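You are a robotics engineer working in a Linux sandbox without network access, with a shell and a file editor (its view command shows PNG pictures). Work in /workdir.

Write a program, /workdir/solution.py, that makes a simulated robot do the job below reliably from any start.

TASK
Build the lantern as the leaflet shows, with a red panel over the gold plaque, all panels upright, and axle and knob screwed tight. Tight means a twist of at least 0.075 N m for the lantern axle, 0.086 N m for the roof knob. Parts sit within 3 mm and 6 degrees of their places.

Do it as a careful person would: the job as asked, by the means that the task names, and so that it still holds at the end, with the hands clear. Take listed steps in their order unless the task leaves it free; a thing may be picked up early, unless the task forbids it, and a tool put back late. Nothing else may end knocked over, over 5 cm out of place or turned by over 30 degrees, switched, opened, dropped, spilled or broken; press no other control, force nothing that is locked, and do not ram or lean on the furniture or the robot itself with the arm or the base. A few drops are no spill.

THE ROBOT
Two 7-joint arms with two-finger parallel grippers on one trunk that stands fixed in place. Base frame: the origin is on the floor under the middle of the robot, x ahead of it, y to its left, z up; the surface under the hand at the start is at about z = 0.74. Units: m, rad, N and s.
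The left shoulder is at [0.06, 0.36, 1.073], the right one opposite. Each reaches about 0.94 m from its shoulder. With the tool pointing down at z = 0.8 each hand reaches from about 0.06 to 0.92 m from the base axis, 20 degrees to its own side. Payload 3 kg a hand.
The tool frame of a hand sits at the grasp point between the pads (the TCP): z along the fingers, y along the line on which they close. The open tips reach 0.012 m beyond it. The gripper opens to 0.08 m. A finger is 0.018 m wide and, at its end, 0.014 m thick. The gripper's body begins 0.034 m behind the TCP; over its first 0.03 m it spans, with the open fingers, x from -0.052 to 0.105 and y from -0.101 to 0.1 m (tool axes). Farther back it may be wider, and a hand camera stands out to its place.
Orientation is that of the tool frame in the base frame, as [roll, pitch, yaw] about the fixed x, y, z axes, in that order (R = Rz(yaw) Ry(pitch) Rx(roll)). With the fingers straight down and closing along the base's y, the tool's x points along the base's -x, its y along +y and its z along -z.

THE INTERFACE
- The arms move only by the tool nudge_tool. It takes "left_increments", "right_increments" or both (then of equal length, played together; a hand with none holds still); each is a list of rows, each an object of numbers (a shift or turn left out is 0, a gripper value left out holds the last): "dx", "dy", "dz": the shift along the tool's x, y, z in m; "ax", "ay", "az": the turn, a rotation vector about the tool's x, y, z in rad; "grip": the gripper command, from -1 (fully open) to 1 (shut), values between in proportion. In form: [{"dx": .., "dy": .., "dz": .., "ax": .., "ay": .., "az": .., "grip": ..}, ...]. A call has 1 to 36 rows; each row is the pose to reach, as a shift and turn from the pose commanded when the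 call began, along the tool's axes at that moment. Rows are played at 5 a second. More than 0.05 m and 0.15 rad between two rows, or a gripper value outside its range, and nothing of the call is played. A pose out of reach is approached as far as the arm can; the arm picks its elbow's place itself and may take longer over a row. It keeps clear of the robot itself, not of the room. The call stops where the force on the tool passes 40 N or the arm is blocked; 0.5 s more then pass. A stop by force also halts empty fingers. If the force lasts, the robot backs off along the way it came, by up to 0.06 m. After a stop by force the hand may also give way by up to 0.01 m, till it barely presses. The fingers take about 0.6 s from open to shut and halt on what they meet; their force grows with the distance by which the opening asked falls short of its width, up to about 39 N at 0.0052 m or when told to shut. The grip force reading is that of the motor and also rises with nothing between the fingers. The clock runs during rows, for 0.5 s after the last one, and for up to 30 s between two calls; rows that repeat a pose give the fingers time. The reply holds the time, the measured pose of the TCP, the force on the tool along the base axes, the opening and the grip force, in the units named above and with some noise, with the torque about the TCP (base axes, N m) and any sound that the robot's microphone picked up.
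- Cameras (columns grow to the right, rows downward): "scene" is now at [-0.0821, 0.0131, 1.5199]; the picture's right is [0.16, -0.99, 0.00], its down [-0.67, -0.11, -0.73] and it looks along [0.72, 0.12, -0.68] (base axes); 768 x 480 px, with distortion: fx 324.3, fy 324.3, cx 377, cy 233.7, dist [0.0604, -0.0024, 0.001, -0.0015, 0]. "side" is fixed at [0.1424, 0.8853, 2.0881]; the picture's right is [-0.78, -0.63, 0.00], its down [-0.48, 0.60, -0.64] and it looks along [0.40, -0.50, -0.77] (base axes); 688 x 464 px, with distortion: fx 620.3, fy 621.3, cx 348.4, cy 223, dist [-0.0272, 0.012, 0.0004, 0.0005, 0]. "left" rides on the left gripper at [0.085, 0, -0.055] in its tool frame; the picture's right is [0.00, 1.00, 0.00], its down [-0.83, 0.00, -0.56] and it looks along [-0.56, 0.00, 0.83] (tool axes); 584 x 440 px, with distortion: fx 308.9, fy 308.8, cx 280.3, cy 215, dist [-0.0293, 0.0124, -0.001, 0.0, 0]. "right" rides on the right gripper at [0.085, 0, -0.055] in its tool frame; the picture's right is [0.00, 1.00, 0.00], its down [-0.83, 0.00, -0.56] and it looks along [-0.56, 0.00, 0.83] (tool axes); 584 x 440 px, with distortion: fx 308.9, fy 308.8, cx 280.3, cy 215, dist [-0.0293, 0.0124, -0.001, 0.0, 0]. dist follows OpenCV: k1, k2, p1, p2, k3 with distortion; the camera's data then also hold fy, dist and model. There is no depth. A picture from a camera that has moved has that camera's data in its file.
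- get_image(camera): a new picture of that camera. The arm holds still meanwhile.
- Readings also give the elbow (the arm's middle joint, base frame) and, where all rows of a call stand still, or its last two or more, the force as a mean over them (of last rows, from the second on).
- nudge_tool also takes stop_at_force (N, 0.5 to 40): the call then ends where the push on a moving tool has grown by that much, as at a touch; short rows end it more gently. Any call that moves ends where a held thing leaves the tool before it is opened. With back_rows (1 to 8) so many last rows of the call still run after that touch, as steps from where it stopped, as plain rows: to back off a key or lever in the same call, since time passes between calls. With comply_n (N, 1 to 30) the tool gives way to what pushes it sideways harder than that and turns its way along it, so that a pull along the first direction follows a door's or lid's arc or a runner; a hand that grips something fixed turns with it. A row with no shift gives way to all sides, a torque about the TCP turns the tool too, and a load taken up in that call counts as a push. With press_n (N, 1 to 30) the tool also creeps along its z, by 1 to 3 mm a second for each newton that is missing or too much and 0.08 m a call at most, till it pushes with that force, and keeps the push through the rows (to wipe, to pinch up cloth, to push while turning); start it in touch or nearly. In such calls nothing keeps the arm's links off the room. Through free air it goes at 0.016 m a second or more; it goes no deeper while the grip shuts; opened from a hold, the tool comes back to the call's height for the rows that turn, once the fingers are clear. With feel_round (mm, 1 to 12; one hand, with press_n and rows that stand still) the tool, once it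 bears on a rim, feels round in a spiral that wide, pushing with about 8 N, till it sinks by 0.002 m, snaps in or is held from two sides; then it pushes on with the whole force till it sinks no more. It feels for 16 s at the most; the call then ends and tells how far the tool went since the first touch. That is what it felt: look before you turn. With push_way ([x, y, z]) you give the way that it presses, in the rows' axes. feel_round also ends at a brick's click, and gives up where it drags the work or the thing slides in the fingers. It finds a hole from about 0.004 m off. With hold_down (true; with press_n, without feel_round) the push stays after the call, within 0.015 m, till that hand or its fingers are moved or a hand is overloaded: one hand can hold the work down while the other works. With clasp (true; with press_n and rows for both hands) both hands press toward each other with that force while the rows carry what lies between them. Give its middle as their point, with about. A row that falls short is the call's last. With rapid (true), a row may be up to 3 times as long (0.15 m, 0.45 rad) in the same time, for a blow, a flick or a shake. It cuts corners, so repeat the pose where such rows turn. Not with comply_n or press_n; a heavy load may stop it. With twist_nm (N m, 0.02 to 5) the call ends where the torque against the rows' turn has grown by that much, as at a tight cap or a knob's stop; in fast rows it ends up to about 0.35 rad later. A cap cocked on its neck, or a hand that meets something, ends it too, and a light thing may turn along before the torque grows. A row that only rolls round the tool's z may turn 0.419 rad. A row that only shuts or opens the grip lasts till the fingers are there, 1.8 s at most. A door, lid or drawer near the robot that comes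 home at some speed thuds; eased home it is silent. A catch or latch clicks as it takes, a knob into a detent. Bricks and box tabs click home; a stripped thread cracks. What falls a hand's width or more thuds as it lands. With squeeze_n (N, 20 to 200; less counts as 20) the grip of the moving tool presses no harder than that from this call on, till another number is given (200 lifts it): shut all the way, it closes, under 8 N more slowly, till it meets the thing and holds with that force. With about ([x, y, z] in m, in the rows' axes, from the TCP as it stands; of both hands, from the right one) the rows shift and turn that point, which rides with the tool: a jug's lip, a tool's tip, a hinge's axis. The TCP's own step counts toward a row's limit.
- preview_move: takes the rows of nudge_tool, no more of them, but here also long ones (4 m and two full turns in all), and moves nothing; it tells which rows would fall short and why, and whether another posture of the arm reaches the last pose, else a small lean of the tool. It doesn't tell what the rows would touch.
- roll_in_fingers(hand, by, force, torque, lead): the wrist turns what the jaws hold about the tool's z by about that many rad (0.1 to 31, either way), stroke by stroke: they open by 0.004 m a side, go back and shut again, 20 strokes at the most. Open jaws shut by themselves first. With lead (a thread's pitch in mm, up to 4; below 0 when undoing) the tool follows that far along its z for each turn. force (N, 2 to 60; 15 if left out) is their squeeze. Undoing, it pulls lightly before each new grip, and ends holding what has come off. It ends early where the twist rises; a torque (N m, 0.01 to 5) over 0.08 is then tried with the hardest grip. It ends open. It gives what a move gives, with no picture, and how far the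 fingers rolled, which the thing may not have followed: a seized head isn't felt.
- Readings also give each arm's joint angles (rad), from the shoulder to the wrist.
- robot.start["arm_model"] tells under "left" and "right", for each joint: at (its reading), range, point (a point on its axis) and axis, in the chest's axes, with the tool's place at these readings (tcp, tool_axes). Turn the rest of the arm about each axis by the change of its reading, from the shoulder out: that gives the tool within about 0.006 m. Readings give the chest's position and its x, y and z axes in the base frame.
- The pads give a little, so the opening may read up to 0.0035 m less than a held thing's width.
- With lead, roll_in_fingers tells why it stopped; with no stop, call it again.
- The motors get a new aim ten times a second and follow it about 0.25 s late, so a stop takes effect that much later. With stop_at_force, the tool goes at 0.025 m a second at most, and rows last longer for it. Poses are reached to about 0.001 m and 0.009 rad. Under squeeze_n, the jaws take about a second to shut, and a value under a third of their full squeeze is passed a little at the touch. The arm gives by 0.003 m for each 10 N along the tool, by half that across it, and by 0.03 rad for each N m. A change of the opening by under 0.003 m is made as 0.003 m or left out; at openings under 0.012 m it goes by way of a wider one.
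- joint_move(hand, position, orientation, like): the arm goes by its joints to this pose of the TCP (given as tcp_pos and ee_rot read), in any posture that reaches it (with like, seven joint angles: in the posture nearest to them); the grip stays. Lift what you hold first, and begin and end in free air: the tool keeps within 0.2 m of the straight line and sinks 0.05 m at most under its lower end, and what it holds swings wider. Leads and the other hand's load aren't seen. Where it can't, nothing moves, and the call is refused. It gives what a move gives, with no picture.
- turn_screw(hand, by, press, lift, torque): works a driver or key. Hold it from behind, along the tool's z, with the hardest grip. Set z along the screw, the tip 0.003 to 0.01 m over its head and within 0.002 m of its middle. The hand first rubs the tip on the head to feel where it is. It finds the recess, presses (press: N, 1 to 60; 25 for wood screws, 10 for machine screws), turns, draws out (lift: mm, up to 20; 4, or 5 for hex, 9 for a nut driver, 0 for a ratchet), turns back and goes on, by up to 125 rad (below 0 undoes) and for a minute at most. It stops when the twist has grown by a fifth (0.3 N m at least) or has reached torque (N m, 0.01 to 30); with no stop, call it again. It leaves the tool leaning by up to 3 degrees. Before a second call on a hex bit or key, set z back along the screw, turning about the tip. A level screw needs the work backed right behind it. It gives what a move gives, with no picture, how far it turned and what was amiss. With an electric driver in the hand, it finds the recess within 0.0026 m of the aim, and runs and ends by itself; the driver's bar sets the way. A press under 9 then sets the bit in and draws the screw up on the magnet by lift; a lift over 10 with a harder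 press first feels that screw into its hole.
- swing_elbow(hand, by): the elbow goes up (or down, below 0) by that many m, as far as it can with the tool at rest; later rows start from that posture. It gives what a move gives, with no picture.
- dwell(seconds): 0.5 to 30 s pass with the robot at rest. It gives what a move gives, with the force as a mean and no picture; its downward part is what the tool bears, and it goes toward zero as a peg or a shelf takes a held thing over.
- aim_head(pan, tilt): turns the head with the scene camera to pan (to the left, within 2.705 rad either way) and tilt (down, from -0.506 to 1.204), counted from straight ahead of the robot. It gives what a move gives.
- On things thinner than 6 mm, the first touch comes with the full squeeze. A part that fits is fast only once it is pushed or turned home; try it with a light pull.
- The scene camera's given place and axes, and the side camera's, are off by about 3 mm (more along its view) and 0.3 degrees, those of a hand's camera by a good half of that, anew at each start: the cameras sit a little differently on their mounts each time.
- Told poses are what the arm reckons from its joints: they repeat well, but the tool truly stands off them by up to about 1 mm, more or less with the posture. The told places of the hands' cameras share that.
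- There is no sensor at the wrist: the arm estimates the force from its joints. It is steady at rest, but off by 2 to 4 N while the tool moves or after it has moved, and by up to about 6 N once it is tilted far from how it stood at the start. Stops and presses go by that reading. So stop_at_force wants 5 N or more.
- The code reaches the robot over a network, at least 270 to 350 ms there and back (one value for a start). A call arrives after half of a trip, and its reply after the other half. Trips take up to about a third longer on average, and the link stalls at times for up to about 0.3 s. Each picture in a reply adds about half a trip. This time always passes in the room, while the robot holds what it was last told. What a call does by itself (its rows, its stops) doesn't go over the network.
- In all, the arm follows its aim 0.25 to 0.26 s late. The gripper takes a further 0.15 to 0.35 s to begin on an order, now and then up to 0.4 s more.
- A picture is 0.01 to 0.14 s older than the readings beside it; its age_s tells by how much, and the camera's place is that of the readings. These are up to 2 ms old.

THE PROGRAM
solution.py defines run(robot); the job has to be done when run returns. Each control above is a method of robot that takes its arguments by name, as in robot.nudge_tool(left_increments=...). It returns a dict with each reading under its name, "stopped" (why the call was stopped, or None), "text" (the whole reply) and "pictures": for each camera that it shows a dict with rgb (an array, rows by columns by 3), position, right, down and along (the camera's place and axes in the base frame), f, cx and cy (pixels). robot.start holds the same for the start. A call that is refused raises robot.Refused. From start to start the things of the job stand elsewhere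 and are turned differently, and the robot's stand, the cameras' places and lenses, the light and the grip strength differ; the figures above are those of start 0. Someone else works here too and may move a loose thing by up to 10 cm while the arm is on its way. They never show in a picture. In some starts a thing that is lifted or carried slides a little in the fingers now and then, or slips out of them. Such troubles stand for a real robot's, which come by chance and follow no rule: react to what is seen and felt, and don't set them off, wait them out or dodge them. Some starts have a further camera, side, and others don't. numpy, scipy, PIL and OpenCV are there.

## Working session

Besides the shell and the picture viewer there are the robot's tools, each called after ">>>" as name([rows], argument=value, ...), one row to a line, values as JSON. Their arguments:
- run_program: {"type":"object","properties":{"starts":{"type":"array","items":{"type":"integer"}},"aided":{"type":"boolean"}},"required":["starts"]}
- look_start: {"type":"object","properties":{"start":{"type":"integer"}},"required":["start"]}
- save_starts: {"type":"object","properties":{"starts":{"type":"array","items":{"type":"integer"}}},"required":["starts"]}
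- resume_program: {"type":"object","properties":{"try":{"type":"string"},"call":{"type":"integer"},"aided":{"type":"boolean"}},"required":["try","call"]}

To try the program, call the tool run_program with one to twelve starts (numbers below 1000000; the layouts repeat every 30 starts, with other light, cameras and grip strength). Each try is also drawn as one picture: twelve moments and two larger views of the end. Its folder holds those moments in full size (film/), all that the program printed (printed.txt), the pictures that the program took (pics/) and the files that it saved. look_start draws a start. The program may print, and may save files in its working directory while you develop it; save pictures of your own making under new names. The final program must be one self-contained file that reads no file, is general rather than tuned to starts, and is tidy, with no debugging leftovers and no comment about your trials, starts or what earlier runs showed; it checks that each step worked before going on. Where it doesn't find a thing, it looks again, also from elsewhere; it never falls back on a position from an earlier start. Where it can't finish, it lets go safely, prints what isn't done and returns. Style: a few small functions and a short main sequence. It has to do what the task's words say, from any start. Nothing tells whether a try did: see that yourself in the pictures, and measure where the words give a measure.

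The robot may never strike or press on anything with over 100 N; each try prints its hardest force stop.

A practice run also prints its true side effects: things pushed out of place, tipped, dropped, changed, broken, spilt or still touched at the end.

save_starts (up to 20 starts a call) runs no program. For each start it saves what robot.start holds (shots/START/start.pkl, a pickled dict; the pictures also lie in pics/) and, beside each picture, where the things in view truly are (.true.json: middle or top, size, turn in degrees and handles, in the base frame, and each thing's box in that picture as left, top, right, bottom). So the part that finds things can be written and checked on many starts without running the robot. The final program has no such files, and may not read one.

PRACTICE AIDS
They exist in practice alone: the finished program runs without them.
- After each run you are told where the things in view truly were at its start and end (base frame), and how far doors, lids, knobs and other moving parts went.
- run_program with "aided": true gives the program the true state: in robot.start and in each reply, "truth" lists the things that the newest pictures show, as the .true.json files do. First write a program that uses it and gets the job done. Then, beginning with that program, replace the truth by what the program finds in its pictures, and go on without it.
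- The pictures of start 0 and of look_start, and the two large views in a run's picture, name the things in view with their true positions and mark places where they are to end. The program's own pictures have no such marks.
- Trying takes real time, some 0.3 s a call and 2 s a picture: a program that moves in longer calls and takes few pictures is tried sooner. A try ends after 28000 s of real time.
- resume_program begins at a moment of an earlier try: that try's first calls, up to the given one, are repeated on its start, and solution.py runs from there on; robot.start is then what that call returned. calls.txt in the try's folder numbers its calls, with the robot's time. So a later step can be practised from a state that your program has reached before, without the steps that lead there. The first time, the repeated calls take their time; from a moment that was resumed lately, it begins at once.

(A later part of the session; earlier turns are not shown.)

```bash
cd /workdir && ls && wc -l src/*.py
```

```text
build.py
dv.py
e.py
ed.py
exp1.py
exp2.py
explib.py
geo.py
l
lg.py
m.py
pics
runs
shots
solution.py
src
src_v5
src_v6
start0
t1.py
t10.py
t11.py
t12.py
t2.py
t3.py
t4.py
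t5.py
t6.py
t7.py
t8.py
t9.py
t_mock.py
t_plan.py
t_search.py
tmp
vw.py
  111 src/a_head.py
   96 src/c_view.py
  149 src/d_models.py
  141 src/e_search.py
  171 src/f_hand.py
  182 src/g_scene.py
  221 src/h_look.py
  236 src/i_handle.py
  131 src/j_steps.py
   80 src/k_main.py
   93 src/z_dev.py
 1611 total
```

```bash
cd /workdir && cat src/a_head.py src/c_view.py src/d_models.py
```

```text
"""Builds the stall lantern: axle, lamp, drum, posts, red and yellow panels, roof, knob."""
import copy
from contextlib import suppress
from functools import partial

import cv2
import numpy as np
from scipy.spatial.transform import Rotation

X, Y, Z = np.eye(3)
PI = np.pi


class Trouble(Exception):
    """A step can't be finished."""


class OutOfReach(Trouble):
    """No hand gets at a thing."""


def turn(vector):
    return Rotation.from_rotvec(vector).as_matrix()


def rotvec(matrix):
    return Rotation.from_matrix(matrix).as_rotvec()


def heading(angle):
    angle = np.asarray(angle, float)
    return np.stack([np.cos(angle), np.sin(angle), 0 * angle], -1)


def bearing(vector):
    return np.arctan2(vector[1], vector[0])


def wrap(angle, period=2 * PI):
    return (angle + period / 2) % period - period / 2


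def norm(vector):
    return np.linalg.norm(vector, axis=-1)


def unit(vector):
    return vector / np.maximum(norm(vector), 1e-9)[..., None]


def at(point, z):
    return np.array([point[0], point[1], z])


class Pose:
    """A place p and axes R."""

    def __init__(self, p, R=np.eye(3)):
        self.p, self.R = np.array(p, float), R

    def __matmul__(self, other):
        if isinstance(other, Pose):
            return Pose(self @ other.p, self.R @ other.R)
        return np.asarray(other) @ self.R.T + self.p

    def inverse(self):
        return Pose(-self.p @ self.R, self.R.T)

    def shifted(self, vector):
        return Pose(self.p + vector, self.R)

    @property
    def yaw(self):
        return bearing(self.R[:, 0])


class Grip(Pose):
    """The tool's pose in a part's frame, the width that the fingers meet there, and the grip's drawback."""

    def __init__(self, p, R, width, cost=0):
        super().__init__(p, R)
        self.width, self.cost, self.opening = width, cost, min(width + 0.018, 0.08)


def standing(point, yaw=0.0):
    return Pose(point, turn(yaw * Z))


def down(yaw, lean=0.0):
    """Axes of a tool that points down; at yaw 0 its camera is on the robot's side, and lean raises the camera."""
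    return turn(yaw * Z) @ turn((PI + lean) * Y)


def tilt(axes):
    """The shortest turn that takes a tool from pointing down to these axes' z."""
    return unit(np.cross(axes[:, 2], Z)) * np.arccos(np.clip(-axes[2, 2], -1, 1))


def between(first, last, part):
    return Pose(first.p + part * (last.p - first.p), first.R @ turn(part * rotvec(first.R.T @ last.R)))


TABLE = 0.74
SIXTHS = np.arange(6) * PI / 3
ROUND = np.arange(24) * PI / 12
SOCKET = 0.0853  # from the middle of the base
LEAD = 0.0015  # of both threads
FREE_AIR = 1.2
AXLE_TOP = 0.2095  # over the table, as are all heights on the lantern


# ---------------------------------------------------------------- pictures

class View:
    """A picture with its camera; colours are logarithms, so shade is an offset."""

    def __init__(self, picture, shift=(0, 0, 0)):
        self.camera = Pose(picture["position"], np.array([picture[k] for k in ("right", "down", "along")]).T)
        self.camera = self.camera @ Pose(shift)
        self.focal = np.array([picture["f"], picture.get("fy", picture["f"])])
        self.centre = np.array([picture["cx"], picture["cy"]])
        self.dist = picture.get("dist", np.zeros(5))
        self.colour = np.log(cv2.GaussianBlur(picture["rgb"].astype(np.float32), (0, 0), 0.7) + 12)
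        self.free = np.ones(self.colour.shape[:2], np.float32)

    def project(self, points):
        local = self.camera.inverse() @ points
        xy = np.clip(local[..., :2] / np.maximum(local[..., 2:], 1e-3), -1.6, 1.6)
        x, y, r2 = xy[..., 0], xy[..., 1], (xy ** 2).sum(-1)
        k1, k2, p1, p2, k3 = self.dist
        xy = xy * (1 + r2 * (k1 + r2 * (k2 + r2 * k3)))[..., None]
        xy += np.stack([2 * p1 * x * y + p2 * (r2 + 2 * x * x), p1 * (r2 + 2 * y * y) + 2 * p2 * x * y], -1)
        return xy * self.focal + self.centre

    def without(self, *bodies):
        """The same view, less what these convex bodies cover."""
        other = copy.copy(self)
        other.free = self.free.copy()
        for points in bodies:
            cv2.fillConvexPoly(other.free, cv2.convexHull(self.project(points).round().astype(np.int32)), 0)
        return other


def sample(image, pixels):
    pixels = pixels.astype(np.float32)
    return cv2.remap(image, pixels[..., 0], pixels[..., 1], cv2.INTER_LINEAR)


def find_edges(view, points, tangents, contrast, reach):
    """For points on a model's edges: the normal in the picture, the edge's offset along it, its strength.

    contrast weighs the three colours so that they rise toward the right of the tangent; zeros take any edge.
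    """
    pixels = view.project(points)
    along = unit(view.project(points + 1e-4 * tangents) - pixels)
    normal = along[:, ::-1] * [-1, 1]
    steps = np.arange(-reach - 1.5, reach + 1.6, 0.5)
    line = pixels[:, None] + steps[:, None] * normal[:, None]
    profile = sum(sample(view.colour, line + side * along[:, None]) for side in (-1, 0, 1)) / 3
    rise = (profile[:, 4:] - profile[:, :-4]) / 2
    rise = np.where(contrast.any(1)[:, None], np.einsum("nsc,nc->ns", rise, contrast), norm(rise) / 1.7)
    peak = (rise[:, 1:-1] >= rise[:, :-2]) & (rise[:, 1:-1] >= rise[:, 2:])
    merit = peak * np.sqrt(rise[:, 1:-1].clip(0)) * np.exp(-0.5 * (steps[3:-3] / reach) ** 2)
    best, rows = merit.argmax(1) + 1, np.arange(len(points))
    before, top, after = (rise[rows, best + k] for k in (-1, 0, 1))
    between = np.clip(0.25 * (before - after) / np.minimum(before - 2 * top + after, -1e-6), -0.5, 0.5)
    seen = sample(view.free, line[:, [0, len(steps) // 2, -1]]).min(1) > 0.99
    return normal, steps[2:-2][best] + between, np.clip(top / 0.06 - 0.3, 0, 1) * (merit.max(1) > 0) * seen, seen


def fit(views, shape, pose, spread, frame=None, start=0, reaches=(12, 8, 5, 3, 2, 2)):
    """Moves a thing till its shape's edges lie on the pictures' edges; gives its pose and the share that do.

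    spread is how far it may shift along and turn about the axes of frame.
    """
    frame, spread, value = frame or Pose(pose.p), np.array(spread, float), np.zeros(6) + start
    inner = frame.inverse() @ pose

    def moved(x):
        return frame @ Pose(x[:3] * spread[:3], turn(x[3:] * spread[3:])) @ inner

    for reach in reaches:
        now, near = moved(value), [moved(value + step) for step in np.eye(6) / 100]
        rows, hits, count = [], 0, 0
        for view in views:
            points, tangents, contrast = map(np.concatenate, zip(*shape(now.inverse() @ view.camera.p)))
            normal, gap, weight, seen = find_edges(view, now @ points, tangents @ now.R.T, contrast, reach)
            slopes = (view.project(np.array([other @ points for other in near])) - view.project(now @ points)) * 100
            rows.append(np.c_[(slopes * normal).sum(2).T, gap, weight])
            hits, count = hits + weight[abs(gap) < 1.2].sum(), count + seen.sum()
        rows = np.vstack(rows)
        slopes, gap, weight, step = rows[:, :6], rows[:, 6], rows[:, 7], np.zeros(6)
        for scale in (0.6, 0.4, 0.25, 0.2):
            trust = weight / (1 + ((gap - slopes @ step) / (scale * reach)) ** 2) ** 2 / 2
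            step = np.linalg.solve((slopes.T * trust) @ slopes + np.eye(6), (slopes.T * trust) @ gap - value)
        value = value + step
    return moved(value), hits / max(count, 0.4 * len(rows))


def best_fit(views, shape, pose, spread, frame=None):
    """The best of fits begun all over the spread."""
    starts = [np.zeros(6)] + [s * step for step, size in zip(np.eye(6), spread) for s in (1, -1) if size]
    tries = [fit(views, shape, pose, spread, frame, start) for start in starts]
    found, _ = max(tries, key=lambda result: result[1])
    return max(tries[0], fit(views, shape, found, spread, frame, reaches=(3, 2, 2)), key=lambda result: result[1])


# ---------------------------------------------------------------- shapes: the edges that a camera at eye sees

LIGHTER, BLUER, REDDER, ANY = np.ones(3) / 3, np.array([-0.6, 0, 0.6]), np.array([0.6, -0.6, 0]), np.zeros(3)
GOLDEN = np.array([0, 0.6, -0.6])


def edge(first, last, count, contrast=ANY):
    """Samples of a straight edge: points, tangents and contrast."""
    first, last = np.array(first, float), np.array(last, float)
    points = first + ((np.arange(count) + 1) / (count + 1))[:, None] * (last - first)
    return points, np.tile(unit(last - first), (count, 1)), np.tile(contrast, (count, 1))


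def arc(radius, z, count, contrast=ANY, first=0.0, last=2 * PI):
    """Samples of a level circle; seen from above, contrast rises outward."""
    angle = first + (np.arange(count) + 0.5) / count * (last - first)
    return radius * heading(angle) + z * Z, heading(angle + PI / 2), np.tile(contrast, (count, 1))


def ring(radius, z, sides=16, first=0.0):
    return radius * heading(first + np.arange(sides) * 2 * PI / sides) + z * Z


def outline(corners, count, contrast=ANY):
    return [edge(a, b, count, contrast) for a, b in zip(corners, np.roll(corners, -1, 0))]


def half_seen(eye, radius):
    return np.arccos(min(radius / norm(eye[:2]), 1))


def flanks(eye, radius, low, high, count, contrast=ANY):
    """The two outlines of an upright cylinder."""
    left, right = (radius * heading(bearing(eye) + s * half_seen(eye, radius)) for s in (-1, 1))
    return [edge(left + high * Z, left + low * Z, count, contrast), edge(right + low * Z, right + high * Z, count, contrast)]


def near_rim(eye, radius, z, count, contrast=ANY):
    return arc(radius, z, count, contrast, bearing(eye) - half_seen(eye, radius), bearing(eye) + half_seen(eye, radius))


def far_rim(eye, radius, z, count, contrast=ANY):
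    return arc(radius, z, count, contrast, bearing(eye) + half_seen(eye, radius), bearing(eye) - half_seen(eye, radius) + 2 * PI)


def silhouette(eye, points, spacing, contrast):
    """The outline of the convex body that these points span."""
    ahead = unit(points.mean(0) - eye)
    right = unit(np.cross(ahead, (0.3, 0.5, 0.8)))
    rays = points - eye
    flat = np.c_[rays @ right, rays @ np.cross(ahead, right)] / (rays @ ahead)[:, None]
    corners = points[cv2.convexHull(flat.astype(np.float32), clockwise=True, returnPoints=False)[:, 0]]
    return [edge(a, b, 1 + int(norm(b - a) / spacing), contrast) for a, b in zip(corners, np.roll(corners, -1, 0))]


def box(x, y, low, high):
    return np.array([(a * x, b * y, z) for z in (low, high) for a, b in ((1, 1), (-1, 1), (-1, -1), (1, -1))])


def base_shape(eye):
    sockets = [outline(ring(0.0102, 0.022, 3, a) + SOCKET * heading(a), 3, LIGHTER) for a in SIXTHS]
    return sum(sockets, outline(ring(0.1097, 0.022, 6), 12, BLUER))


def axle_shape(eye):
    shoulder = [arc(0.0068, 0.041, 4, ANY, bearing(eye) + first, bearing(eye) + first + 0.75) for first in (1.6, -2.35)]
    return shoulder + flanks(eye, 0.0068, 0.012, 0.04, 4) + tip_shape(eye, 0.045)


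def lamp_shape(eye):
    return flanks(eye, 0.027, 0, 0.02, 5) + [near_rim(eye, 0.027, 0, 16), far_rim(eye, 0.027, 0.0203, 20),
                                             near_rim(eye, 0.027, 0.0203, 10), arc(0.0075, 0.0203, 12, LIGHTER)]


def drum_shape(eye):
    bands = [near_rim(eye, 0.0287, z, 14, s * GOLDEN) for z, s in ((0, -1), (0.005, 1), (0.0644, -1), (0.07, 1))]
    return bands + flanks(eye, 0.0287, 0.005, 0.064, 10) + [far_rim(eye, 0.0287, 0.07, 14)]


def post_shape(eye):
    parts = flanks(eye, 0.0116, 0.014, 0.13, 24, LIGHTER) + [near_rim(eye, 0.0116, 0.012, 8, LIGHTER)]
    from_above = eye[2] > 0.139 + 0.2 * norm(eye[:2])
    for groove in SIXTHS[::2]:
        ends, inner = (groove + 0.45, groove + 1.644), 0.0054 * heading(groove + PI / 3) + 0.139 * Z
        if from_above:
            parts += [arc(0.0108, 0.139, 5, ANY, *ends)] + [edge(inner, at(0.0108 * heading(a), 0.139), 3) for a in ends]
        for s in (1, -1):
            lip = 0.0116 * heading(groove + s * 0.244)
            if unit(eye[:2]) @ unit(lip[:2]) > 0.4:
                parts.append(edge(lip + 0.014 * Z, lip + 0.127 * Z, 12, s * LIGHTER))
    if not from_above:
        tenon = np.vstack([ring(0.0066, 0, 3), ring(0.0098, 0.002, 3), ring(0.0098, 0.012, 3)])
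        parts += silhouette(eye, tenon, 0.0015, ANY) + flanks(eye, 0.0116, 0.128, 0.138, 8, LIGHTER)
    return parts


def panel_shape(eye, contrast):
    corners = box(0.0375, 0.0025, 0, 0.123)
    ends = [edge(corners[4], corners[7], 4), edge(corners[5], corners[6], 4)]
    return silhouette(eye, corners, 0.004, contrast) + [ends[int(eye[0] < 0)]]


def panel_top_shape(eye):
    return [edge((-0.03, y, 0.123), (0.03, y, 0.123), 20) for y in (-0.0025, 0.0025)]


def roof_shape(eye):
    ribs = [edge(at(0.025 * heading(a), 0.033) + side, at(0.1 * heading(a), 0.0163) + side, 8, -s * REDDER)
            for a in SIXTHS for s in (1, -1) for side in [s * 0.0019 * heading(a + PI / 2)]]
    return ribs + outline(ring(0.1117, 0.0127, 6), 12, -REDDER) + [arc(0.0042, 0.055, 10, LIGHTER), arc(0.015, 0.055, 20)]


KNOB_BODY = np.vstack([ring(r, z, 24) for r, z in ((0.0122, 0), (0.0122, 0.0206), (0.0085, 0.0278), (0.0024, 0.033))])


def knob_shape(eye):
    return silhouette(eye, KNOB_BODY, 0.004, -GOLDEN)


def block_shape(eye):
    return outline(box(0.056, 0.1335, 0.02, 0.02)[:4], 20, BLUER)


def comb_shape(eye):
    return silhouette(eye, box(0.1, 0.069, 0, 0.008), 0.008, BLUER)


def tip_shape(eye, low):
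    """The axle from this height up."""
    return flanks(eye, 0.00375, low, 0.185, 16) + [arc(0.0031, 0.1873, 12)] + [near_rim(eye, 0.00375, 0.17, 14, -LIGHTER)] * (low < 0.17)


def group(*members):
    """One shape made of several, each given with its pose."""
    return lambda eye: [(pose @ points, tangents @ pose.R.T, contrast) for shape, pose in members
                        for points, tangents, contrast in shape(pose.inverse() @ eye)]


def pads_shape(eye):
    """The dark pads of the open fingers, in the tool frame."""
    parts = []
    for s in (1, -1):
        parts += [edge((0.0085, s * 0.0495, 0.0096), (0.0085, s * 0.0495, -0.0058), 16, -s * LIGHTER),
                  edge((0.0085, s * 0.0481, -0.0058), (-0.0081, s * 0.0481, -0.0058), 14, -s * LIGHTER),
                  edge((0.0085, s * 0.042, 0.0096), (0.0085, s * 0.0495, 0.0096), 8, -s * LIGHTER),
                  edge((-0.0081, s * 0.0481, -0.0058), (-0.0081, s * 0.042, -0.0058), 8, -s * LIGHTER)]
    return parts
```

```bash
cd /workdir && cat src/e_search.py src/f_hand.py
```

```text
# ---------------------------------------------------------------- finding things by their colours

# red less green, blue less green and green, all counted from the table's colour, and how much each varies
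COLOURS = dict(table=((0, 0, -0.15), (0.055, 0.055, 0.22)), white=((0.16, -0.13, 0.25), (0.06, 0.06, 0.25)),
               wood=((0.55, -0.21, -1.35), (0.19, 0.11, 0.55)), red=((1.15, -0.2, -1.1), (0.27, 0.12, 0.6)),
               tan=((0.36, -0.47, -0.45), (0.09, 0.09, 0.45)), gold=((0.36, -0.92, -0.4), (0.14, 0.22, 0.55)),
               teal=((-0.4, -0.2, -0.6), (0.16, 0.12, 0.5)))
CELL = 0.004
GRID = np.stack(np.meshgrid(np.arange(0.3, 1.25, CELL), np.arange(-0.85, 0.85, CELL), [0], indexing="ij"), -1)[:, :, 0]


def classify(view):
    """For each of the colours, the pixels that have it."""
    pixels = view.project(GRID[60:165:2, 60:-60:2] + TABLE * Z)
    seen = sample(view.colour, pixels)[sample(view.free, pixels) > 0.99]
    blue = seen @ BLUER
    red, green, blue = cv2.split(view.colour - np.median(seen[blue > np.percentile(blue, 90) - 0.12], 0).astype(np.float32))
    tone = np.dstack([red - green, blue - green, green])
    gaps = np.array([norm((tone - middle) / spread) for middle, spread in COLOURS.values()])
    return {name: ((gap <= gaps.min(0)) & (gap < 3.5)) * view.free for name, gap in zip(COLOURS, gaps)}


class Map:
    """What colours several views give to the points over the table."""

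    def __init__(self, views):
        self.views, self.classes, self.layers = views, [classify(view) for view in views], {}

    def look_up(self, colour, points):
        """For each view, whether the points show the colour, and its say in that."""
        pixels = [view.project(points) for view in self.views]
        say = [sample(view.free, p) / (0.05 + norm(points - view.camera.p) ** 2) for view, p in zip(self.views, pixels)]
        return np.array([sample(classes[colour], p) for classes, p in zip(self.classes, pixels)]), np.array(say)

    def share(self, colour, points):
        shows, say = self.look_up(colour, points)
        return (shows * say).sum(0) / (say.sum(0) + 0.05)

    def layer(self, colour, z):
        if (colour, z) not in self.layers:
            self.layers[colour, z] = np.pad(self.share(colour, GRID + z * Z), 80).astype(np.float32)
        return self.layers[colour, z]

    def search(self, probes, yaws, allowed=1):
        """The pose on the table at which the probes (colour, points, weight) agree best, and how well."""
        best, (rows, columns) = (-1, None), GRID.shape[:2]
        for yaw in yaws:
            score = np.zeros((rows, columns), np.float32)
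            for colour, points, weight in probes:
                cells = ((standing((0, 0, 0), yaw) @ points)[:, :2] / CELL).round().astype(int) + 80
                for (i, j), z in zip(cells, points[:, 2]):
                    score += self.layer(colour, TABLE + z)[i:i + rows, j:j + columns] * np.float32(weight / len(points))
            score = cv2.GaussianBlur(score, (0, 0), 0.8) * allowed
            if score.max() > best[0]:
                best = score.max(), standing(GRID.reshape(-1, 3)[score.argmax()] + TABLE * Z, yaw)
        return best[1], best[0]


def lattice(xs, ys, zs):
    return np.array([(x, y, z) for x in xs for y in ys for z in zs], float)


def rim(x, y, z):
    return np.array([(a * x, b * y, z) for a in np.linspace(-1, 1, 5) for b in np.linspace(-1, 1, 5) if max(abs(a), abs(b)) == 1])


def hexagon(radius, z):
    return np.vstack([ring(radius, z, 6), ring(radius * 0.866, z, 6, PI / 6)])


POST_SLOTS = lattice((-0.033, 0.033), (-0.0425, 0.0325, 0.1075), [0.008])
AXLE_SLOT = np.array([-0.0225, -0.1075, 0.02])
RED_SLOTS, YELLOW_SLOTS = (lattice([x], (-0.052, 0, 0.052), [0.008]) for x in (-0.055, 0.055))
CIRCLE, SIXTH = np.arange(72) * PI / 36, np.arange(12) * PI / 36
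LOOKS = dict(  # probes, the yaws to try, the least agreement; the parts in a rack add their probes
    base=([("wood", np.vstack([hexagon(0.1, 0.02), hexagon(0.06, 0.02)]), 0.6), ("table", hexagon(0.13, 0.02), 0.4)], SIXTH, 0.7),
    roof=([("red", np.vstack([ring(0.088, 0.02, 6, PI / 6), ring(0.098, 0.02, 6, 0.12), ring(0.05, 0.02, 6, PI / 6)]), 0.6),
           ("table", hexagon(0.128, 0.02), 0.4)], SIXTH, 0.6),
    block=([("tan", rim(0.048, 0.125, 0.02), 0.4), ("table", rim(0.068, 0.146, 0.02), 0.3)], CIRCLE, 0.5),
    comb=([("tan", rim(0.094, 0.062, 0.02), 0.2), ("table", rim(0.115, 0.085, 0.02), 0.3)], CIRCLE, 0.4),
    drum=([("teal", ring(0.022, 0.035, 8), 0.4), ("gold", ring(0.017, 0.07, 12), 0.3), ("teal", ring(0.02, 0.07, 12), 0.3)], [0], 0.35),
    leaflet=([("white", np.vstack([lattice([z / 2], np.linspace(-0.2, 0.2, 9), [z]) for z in (0.02, 0.125)]), 0.4),
              ("table", lattice([-0.02], np.linspace(-0.2, 0.2, 9), [0]), 0.3),
              ("table", lattice((0.02, 0.05), (-0.25, 0.25), [0]), 0.3)], np.arange(-8, 9) * PI / 36, 0.5),
    lamp=([("white", ring(0.019, 0.02, 12), 0.6), ("table", ring(0.042, 0.02, 12), 0.4)], [0], 0.68),
    knob=([("gold", ring(0.005, 0.02, 6), 0.6), ("table", ring(0.028, 0.02, 12), 0.4)], [0], 0.6))


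def plain_mark(colour, chart, pose):
    """A panel is plain at its top and has a wavy band at its foot."""
    return chart.share(colour, (pose @ lattice(np.linspace(-0.024, 0.024, 9), [0], [0.111]))[None]).mean()


def vanes_mark(chart, pose):
    """The drum has vanes at its top and is plain at its foot."""
    shows, say = chart.look_up("teal", (pose @ ring(0.017, 0.07))[None])
    facing = [(pose.inverse() @ view.camera.p)[2] > 0.09 for view in chart.views]
    return 2 * ((0.55 - shows) * say)[facing].sum() / (say.sum() + 0.05)


def blotches(view, colour):
    """The pixels of a colour with the print that it encloses; steel, which mirrors the table, shows as thin lines."""
    if colour == "steel":
        grey = (45 * view.colour.mean(2)).astype(np.uint8)
        return (cv2.absdiff(grey, cv2.medianBlur(grey, 2 * int(4 / (view.camera.p[2] - TABLE)) + 1)) > 3) * view.free
    shows = classify(view)[colour].astype(np.uint8)
    return cv2.drawContours(shows, cv2.findContours(shows, cv2.RETR_EXTERNAL, cv2.CHAIN_APPROX_SIMPLE)[0], -1, 1, -1)


def covered(clues, pixels):
    """The sum of the clues within the outline of these pixels."""
    corners = cv2.convexHull(pixels.round().astype(np.int32))
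    low, high = corners.min((0, 1)).clip(0), corners.max((0, 1)).clip(0) + 1
    patch = clues[low[1]:high[1], low[0]:high[0]]
    return patch[cv2.fillConvexPoly(np.zeros(patch.shape, np.uint8), corners - low, 1) > 0].sum() if patch.size else 0


def hunt(views, clues, part, places):
    """The pose near one of these places at which a part's outline covers the most clues, by random trial."""
    dice, points = np.random.default_rng(0), np.vstack(part.bodies) - part.middle

    def score(p, turns):
        bodies = p[:, None] + points @ turns.transpose(0, 2, 1)
        shows = [[covered(clue, pixels) for pixels in view.project(bodies)] for view, clue in zip(views, clues)]
        float_height = bodies[..., 2].min(1) - TABLE
        return [view.camera.p[2] - TABLE for view in views] @ np.array(shows) - 1e3 * np.maximum(float_height, -100 * float_height)
    turns = turn(dice.uniform(0, 2 * PI, (2000, 1)) * Z) @ turn(PI / 2 * np.array([X, Y, X, 0 * Z] * 500))
    p = places[dice.integers(len(places), size=2000)] + dice.normal(0, 0.015, (2000, 3))
    p[:, 2] = TABLE - (points @ turns.transpose(0, 2, 1))[..., 2].min(1) + dice.exponential(0.01, 2000)
    scores = score(p, turns)
    for size, count in zip(np.geomspace(1, 0.05, 30), np.geomspace(60, 4, 30).astype(int)):
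        parents = np.argsort(-scores)[:count].repeat(400 // count)
        jumps = dice.normal(0, size, (len(parents), 6)) * dice.uniform(0.1, 1, (len(parents), 1))
        jumps[::400 // count] = 0
        p, turns = p[parents] + 0.012 * jumps[:, :3], turn(0.3 * jumps[:, 3:]) @ turns[parents]
        scores = score(p, turns)
        best = scores.reshape(count, -1).argmax(1) + 400 // count * np.arange(count)
        p, turns, scores = p[best], turns[best], scores[best]
    return Pose(p[scores.argmax()], turns[scores.argmax()]) @ Pose(-part.middle)


# ---------------------------------------------------------------- a hand

def finger(opening, side):
    corners = ((0.009, 0, 0.012), (0.009, 0.014, 0.012), (0.011, 0, -0.036), (0.011, 0.028, -0.036))
    return np.array([(s * x, side * (opening / 2 + y), z) for s in (1, -1) for x, y, z in corners])


BALL = np.vstack([ring(np.sin(a), -np.cos(a), 1 + int(20 * np.sin(a))) for a in np.linspace(0, 1.8, 7)])
GRIPPER = np.vstack([lattice(np.linspace(-0.02, 0.02, 4), np.linspace(-0.1, 0.1, 16), [-0.036]),
                     lattice((-0.03, 0.03), np.linspace(-0.1, 0.1, 14), (-0.055, -0.08, -0.11)),
                     lattice((-0.052, -0.04), (-0.016, 0, 0.016), (-0.046, -0.066, -0.086)),
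                     [(x, y, z) for y in (-0.0125, 0, 0.0125) for x, z in
                      ((0.09, -0.052), (0.107, -0.072), (0.073, -0.063), (0.058, -0.075), (0.043, -0.085))]])


class Hand:
    def __init__(self, robot, name):
        self.robot, self.name, self.side = robot, name, 1 if name == "left" else -1
        self.shoulder = np.array([0.06, 0.36 * self.side, 1.073])
        self.aside = Pose((0.42, 0.5 * self.side, 1.12), down(0))
        self.held = self.hold = self.grip = None  # the part in the fingers, its pose in the tool frame, the grip on it
        self.read(robot.start)
        self.aim, self.failed_aims = self.pose, []
        view = View(robot.start["pictures"][name])
        self.mount = self.pose.inverse() @ view.camera
        pads, _ = best_fit([view], pads_shape, self.pose, [0.003] * 3 + [0] * 3, self.pose)
        self.camera_error = (self.pose.p - pads.p) @ view.camera.R

    def read(self, reply):
        self.pose = Pose(reply[self.name + "_tcp_pos"], Rotation.from_euler("xyz", reply[self.name + "_ee_rot"]).as_matrix())
        self.opening = reply[self.name + "_opening"]
        self.angles = list(reply[self.name + "_joint angles"])
        return reply

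    def look(self):
        picture = self.robot.get_image(camera=self.name)["pictures"][self.name]
        self.pose = View(picture).camera @ self.mount.inverse()
        return View(picture, self.camera_error)

    @property
    def bodies(self):
        """The fingers, the gripper's body and the camera, in the tool frame."""
        return [finger(self.opening, 1), finger(self.opening, -1),
                box(0.025, 0.1, -0.036, -0.15), box(0.052, 0.04, -0.046, -0.2), box(0.054, 0.014, -0.05, -0.09) + 0.054 * X]

    def hiding(self):
        """The bodies that ride in front of the hand's camera."""
        return [self.pose @ body for body in self.bodies[:2] + ([self.hold @ b for b in self.held.bodies] if self.held else [])]

    def twist(self, tool, near=None):
        """How far the wrist is turned at this pose of the tool."""
        near = -self.side * PI / 4 if near is None else near
        return near + wrap(bearing(tool.R[:, 1]) - PI / 2 - bearing(tool.p - self.shoulder) - near)

    def joints(self, tool):
        """The places of the last two joints."""
        last = tool @ (0, 0, -0.207)
        outward = np.cross(np.cross(tool.R[:, 2], last - self.shoulder), tool.R[:, 2])
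        return last, last - 0.088 * unit(outward)

    def stretch(self, tool):
        return norm(self.joints(tool)[1] - self.shoulder)

    def wrist(self, tool):
        """Points on the underside of the wrist."""
        last, before = self.joints(tool)
        forearm = before + 0.09 * unit(self.shoulder + 0.3 * Z - before)
        balls = (tool @ (0, 0, -0.14), 0.05), (last, 0.062), (before, 0.068), (forearm, 0.068)
        return np.vstack([middle + radius * BALL for middle, radius in balls])

    def body(self, tool, opening):
        """Points on the underside of the gripper and the wrist."""
        fingers = np.vstack([finger(opening, side) for side in (1, -1)])
        fingers = np.vstack([fingers, (fingers + np.roll(fingers, 2, 0))[2::4] / 2, (fingers[1::4] + fingers[3::4]) / 2])
        return np.vstack([tool @ fingers, tool @ GRIPPER, self.wrist(tool)])

    def failure(self, what):
        """Notes that the last aim was a bad one."""
        self.failed_aims.append(self.aim)
        return Trouble(f"the {self.name} hand {what}")

    def nudge(self, rows, **options):
        reply = self.read(self.robot.nudge_tool(**{self.name + "_increments": rows}, **options))
        stopped = reply["stopped"] or ""
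        if self.held and (self.opening < self.grip.width / 2 or "left the tool" in stopped):
            raise Trouble(f"the {self.held.name} has slipped out of the fingers")
        if stopped and not ("press_n" in options or "stop_at_force" in options and "changed by" in stopped):
            raise self.failure(stopped)
        return stopped

    def move(self, *poses, opening=None, pace=0.045, **options):
        """Goes through these poses of the tool; tells why it stopped short, if it did."""
        poses, grip = list(poses), {} if opening is None else {"grip": float(1 - min(opening, 0.08) / 0.04)}
        self.aim = poses[-1]
        for _ in range(6):
            rows, last = [], self.pose
            while poses and len(rows) < 35:
                count = int(max(norm(poses[0].p - last.p) / pace, norm(rotvec(last.R.T @ poses[0].R)) / 0.135)) + 1
                last = between(last, poses[0], 1 / count)
                step = self.pose.inverse() @ last
                rows.append(dict(zip(("dx", "dy", "dz", "ax", "ay", "az"), np.r_[step.p, rotvec(step.R)].tolist()), **grip))
                if count == 1:
                    poses.pop(0)
                if norm(rotvec(step.R)) > 2.9:
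                    break
            stopped = self.nudge(rows, **options)
            if stopped or not poses:
                return stopped
        raise self.failure("doesn't get on")

    def way_to(self, goal, count, detour=0.0):
        """Poses from here to goal, with the wrist turning within its range; detour bends the way to one side."""
        swing = (self.twist(goal) + bearing(goal.p - self.shoulder)
                 - self.twist(self.pose, self.side * self.angles[6]) - bearing(self.pose.p - self.shoulder))
        way, first, last = goal.p - self.pose.p, tilt(self.pose.R), tilt(goal.R)
        return [Pose(self.pose.p + part * way + np.sin(PI * part) * detour * np.cross(Z, way),
                     turn(first + part * (last - first)) @ turn(part * swing * Z) @ turn(-first) @ self.pose.R)
                for part in np.linspace(0, 1, count)]

    def is_at(self, goal):
        return norm(self.pose.p - goal.p) < 0.015 and norm(rotvec(self.pose.R.T @ goal.R)) < 0.1

    def swing_over(self, goal):
        """Rises to free air and goes by the joints to an easy posture over goal."""
        start, end = (self.within_reach(Pose(at(pose.p, max(pose.p[2], FREE_AIR)), pose.R)) for pose in (self.pose, goal))
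        self.move(start)
        easy = [-self.side * bearing(goal.p - self.shoulder), 0, 0, 1.8, 0, 1.1, self.side * self.twist(goal)]
        with suppress(self.robot.Refused):
            self.read(self.robot.joint_move(hand=self.name, position=end.p.tolist(), like=[float(angle) for angle in easy],
                                            orientation=Rotation.from_matrix(end.R).as_euler("xyz").tolist()))

    def follow(self, way, goal, cramp=2.2, **options):
        """Rises to the way, follows it and goes down to goal; an arm that sticks or winds up beyond cramp is unwound."""
        way = [self.within_reach(pose) for pose in way]
        clear = [self.pose.shifted(0.025 * Z)] if way[0].p[2] > self.pose.p[2] + 0.03 else []
        self.move(*clear, *way, goal, **options)
        if not self.is_at(goal) or max(map(abs, self.angles[0:5:2])) > cramp:
            self.swing_over(goal)
            self.move(way[-1], way[-1], goal, **options)
        if not self.is_at(goal):
            raise self.failure(f"doesn't reach {goal.p.round(2)}")

    def travel(self, goal, height, **options):
        self.follow([Pose(at(pose.p, max(height, pose.p[2])), pose.R) for pose in self.way_to(goal, 4)], goal, **options)

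    def go_aside(self):
        self.travel(self.aside, self.aside.p[2], cramp=1)

    def within_reach(self, tool):
        while self.stretch(tool) > 0.714:
            tool = tool.shifted(0.002 * unit(at(self.shoulder - tool.p, 0)))
        return tool

    def settle(self, tool, slack, point=(0, 0, 0)):
        """Brings a point of the tool frame to just where this pose puts it."""
        for _ in range(3):
            if norm((self.pose @ point - tool @ point) * (1, 1, 0.3)) > slack or norm(rotvec(self.pose.R.T @ tool.R)) > 0.015:
                self.move(tool)

    def open(self, opening):
        self.held = None
        self.nudge([{"grip": float(1 - min(opening, 0.08) / 0.04)}])

    def shut(self, force=200):
        self.nudge([{"grip": 1.0}], squeeze_n=force)

    def carrying(self, pose):
        """The pose of the tool that has the held part at this pose."""
        return pose @ self.hold.inverse()
```

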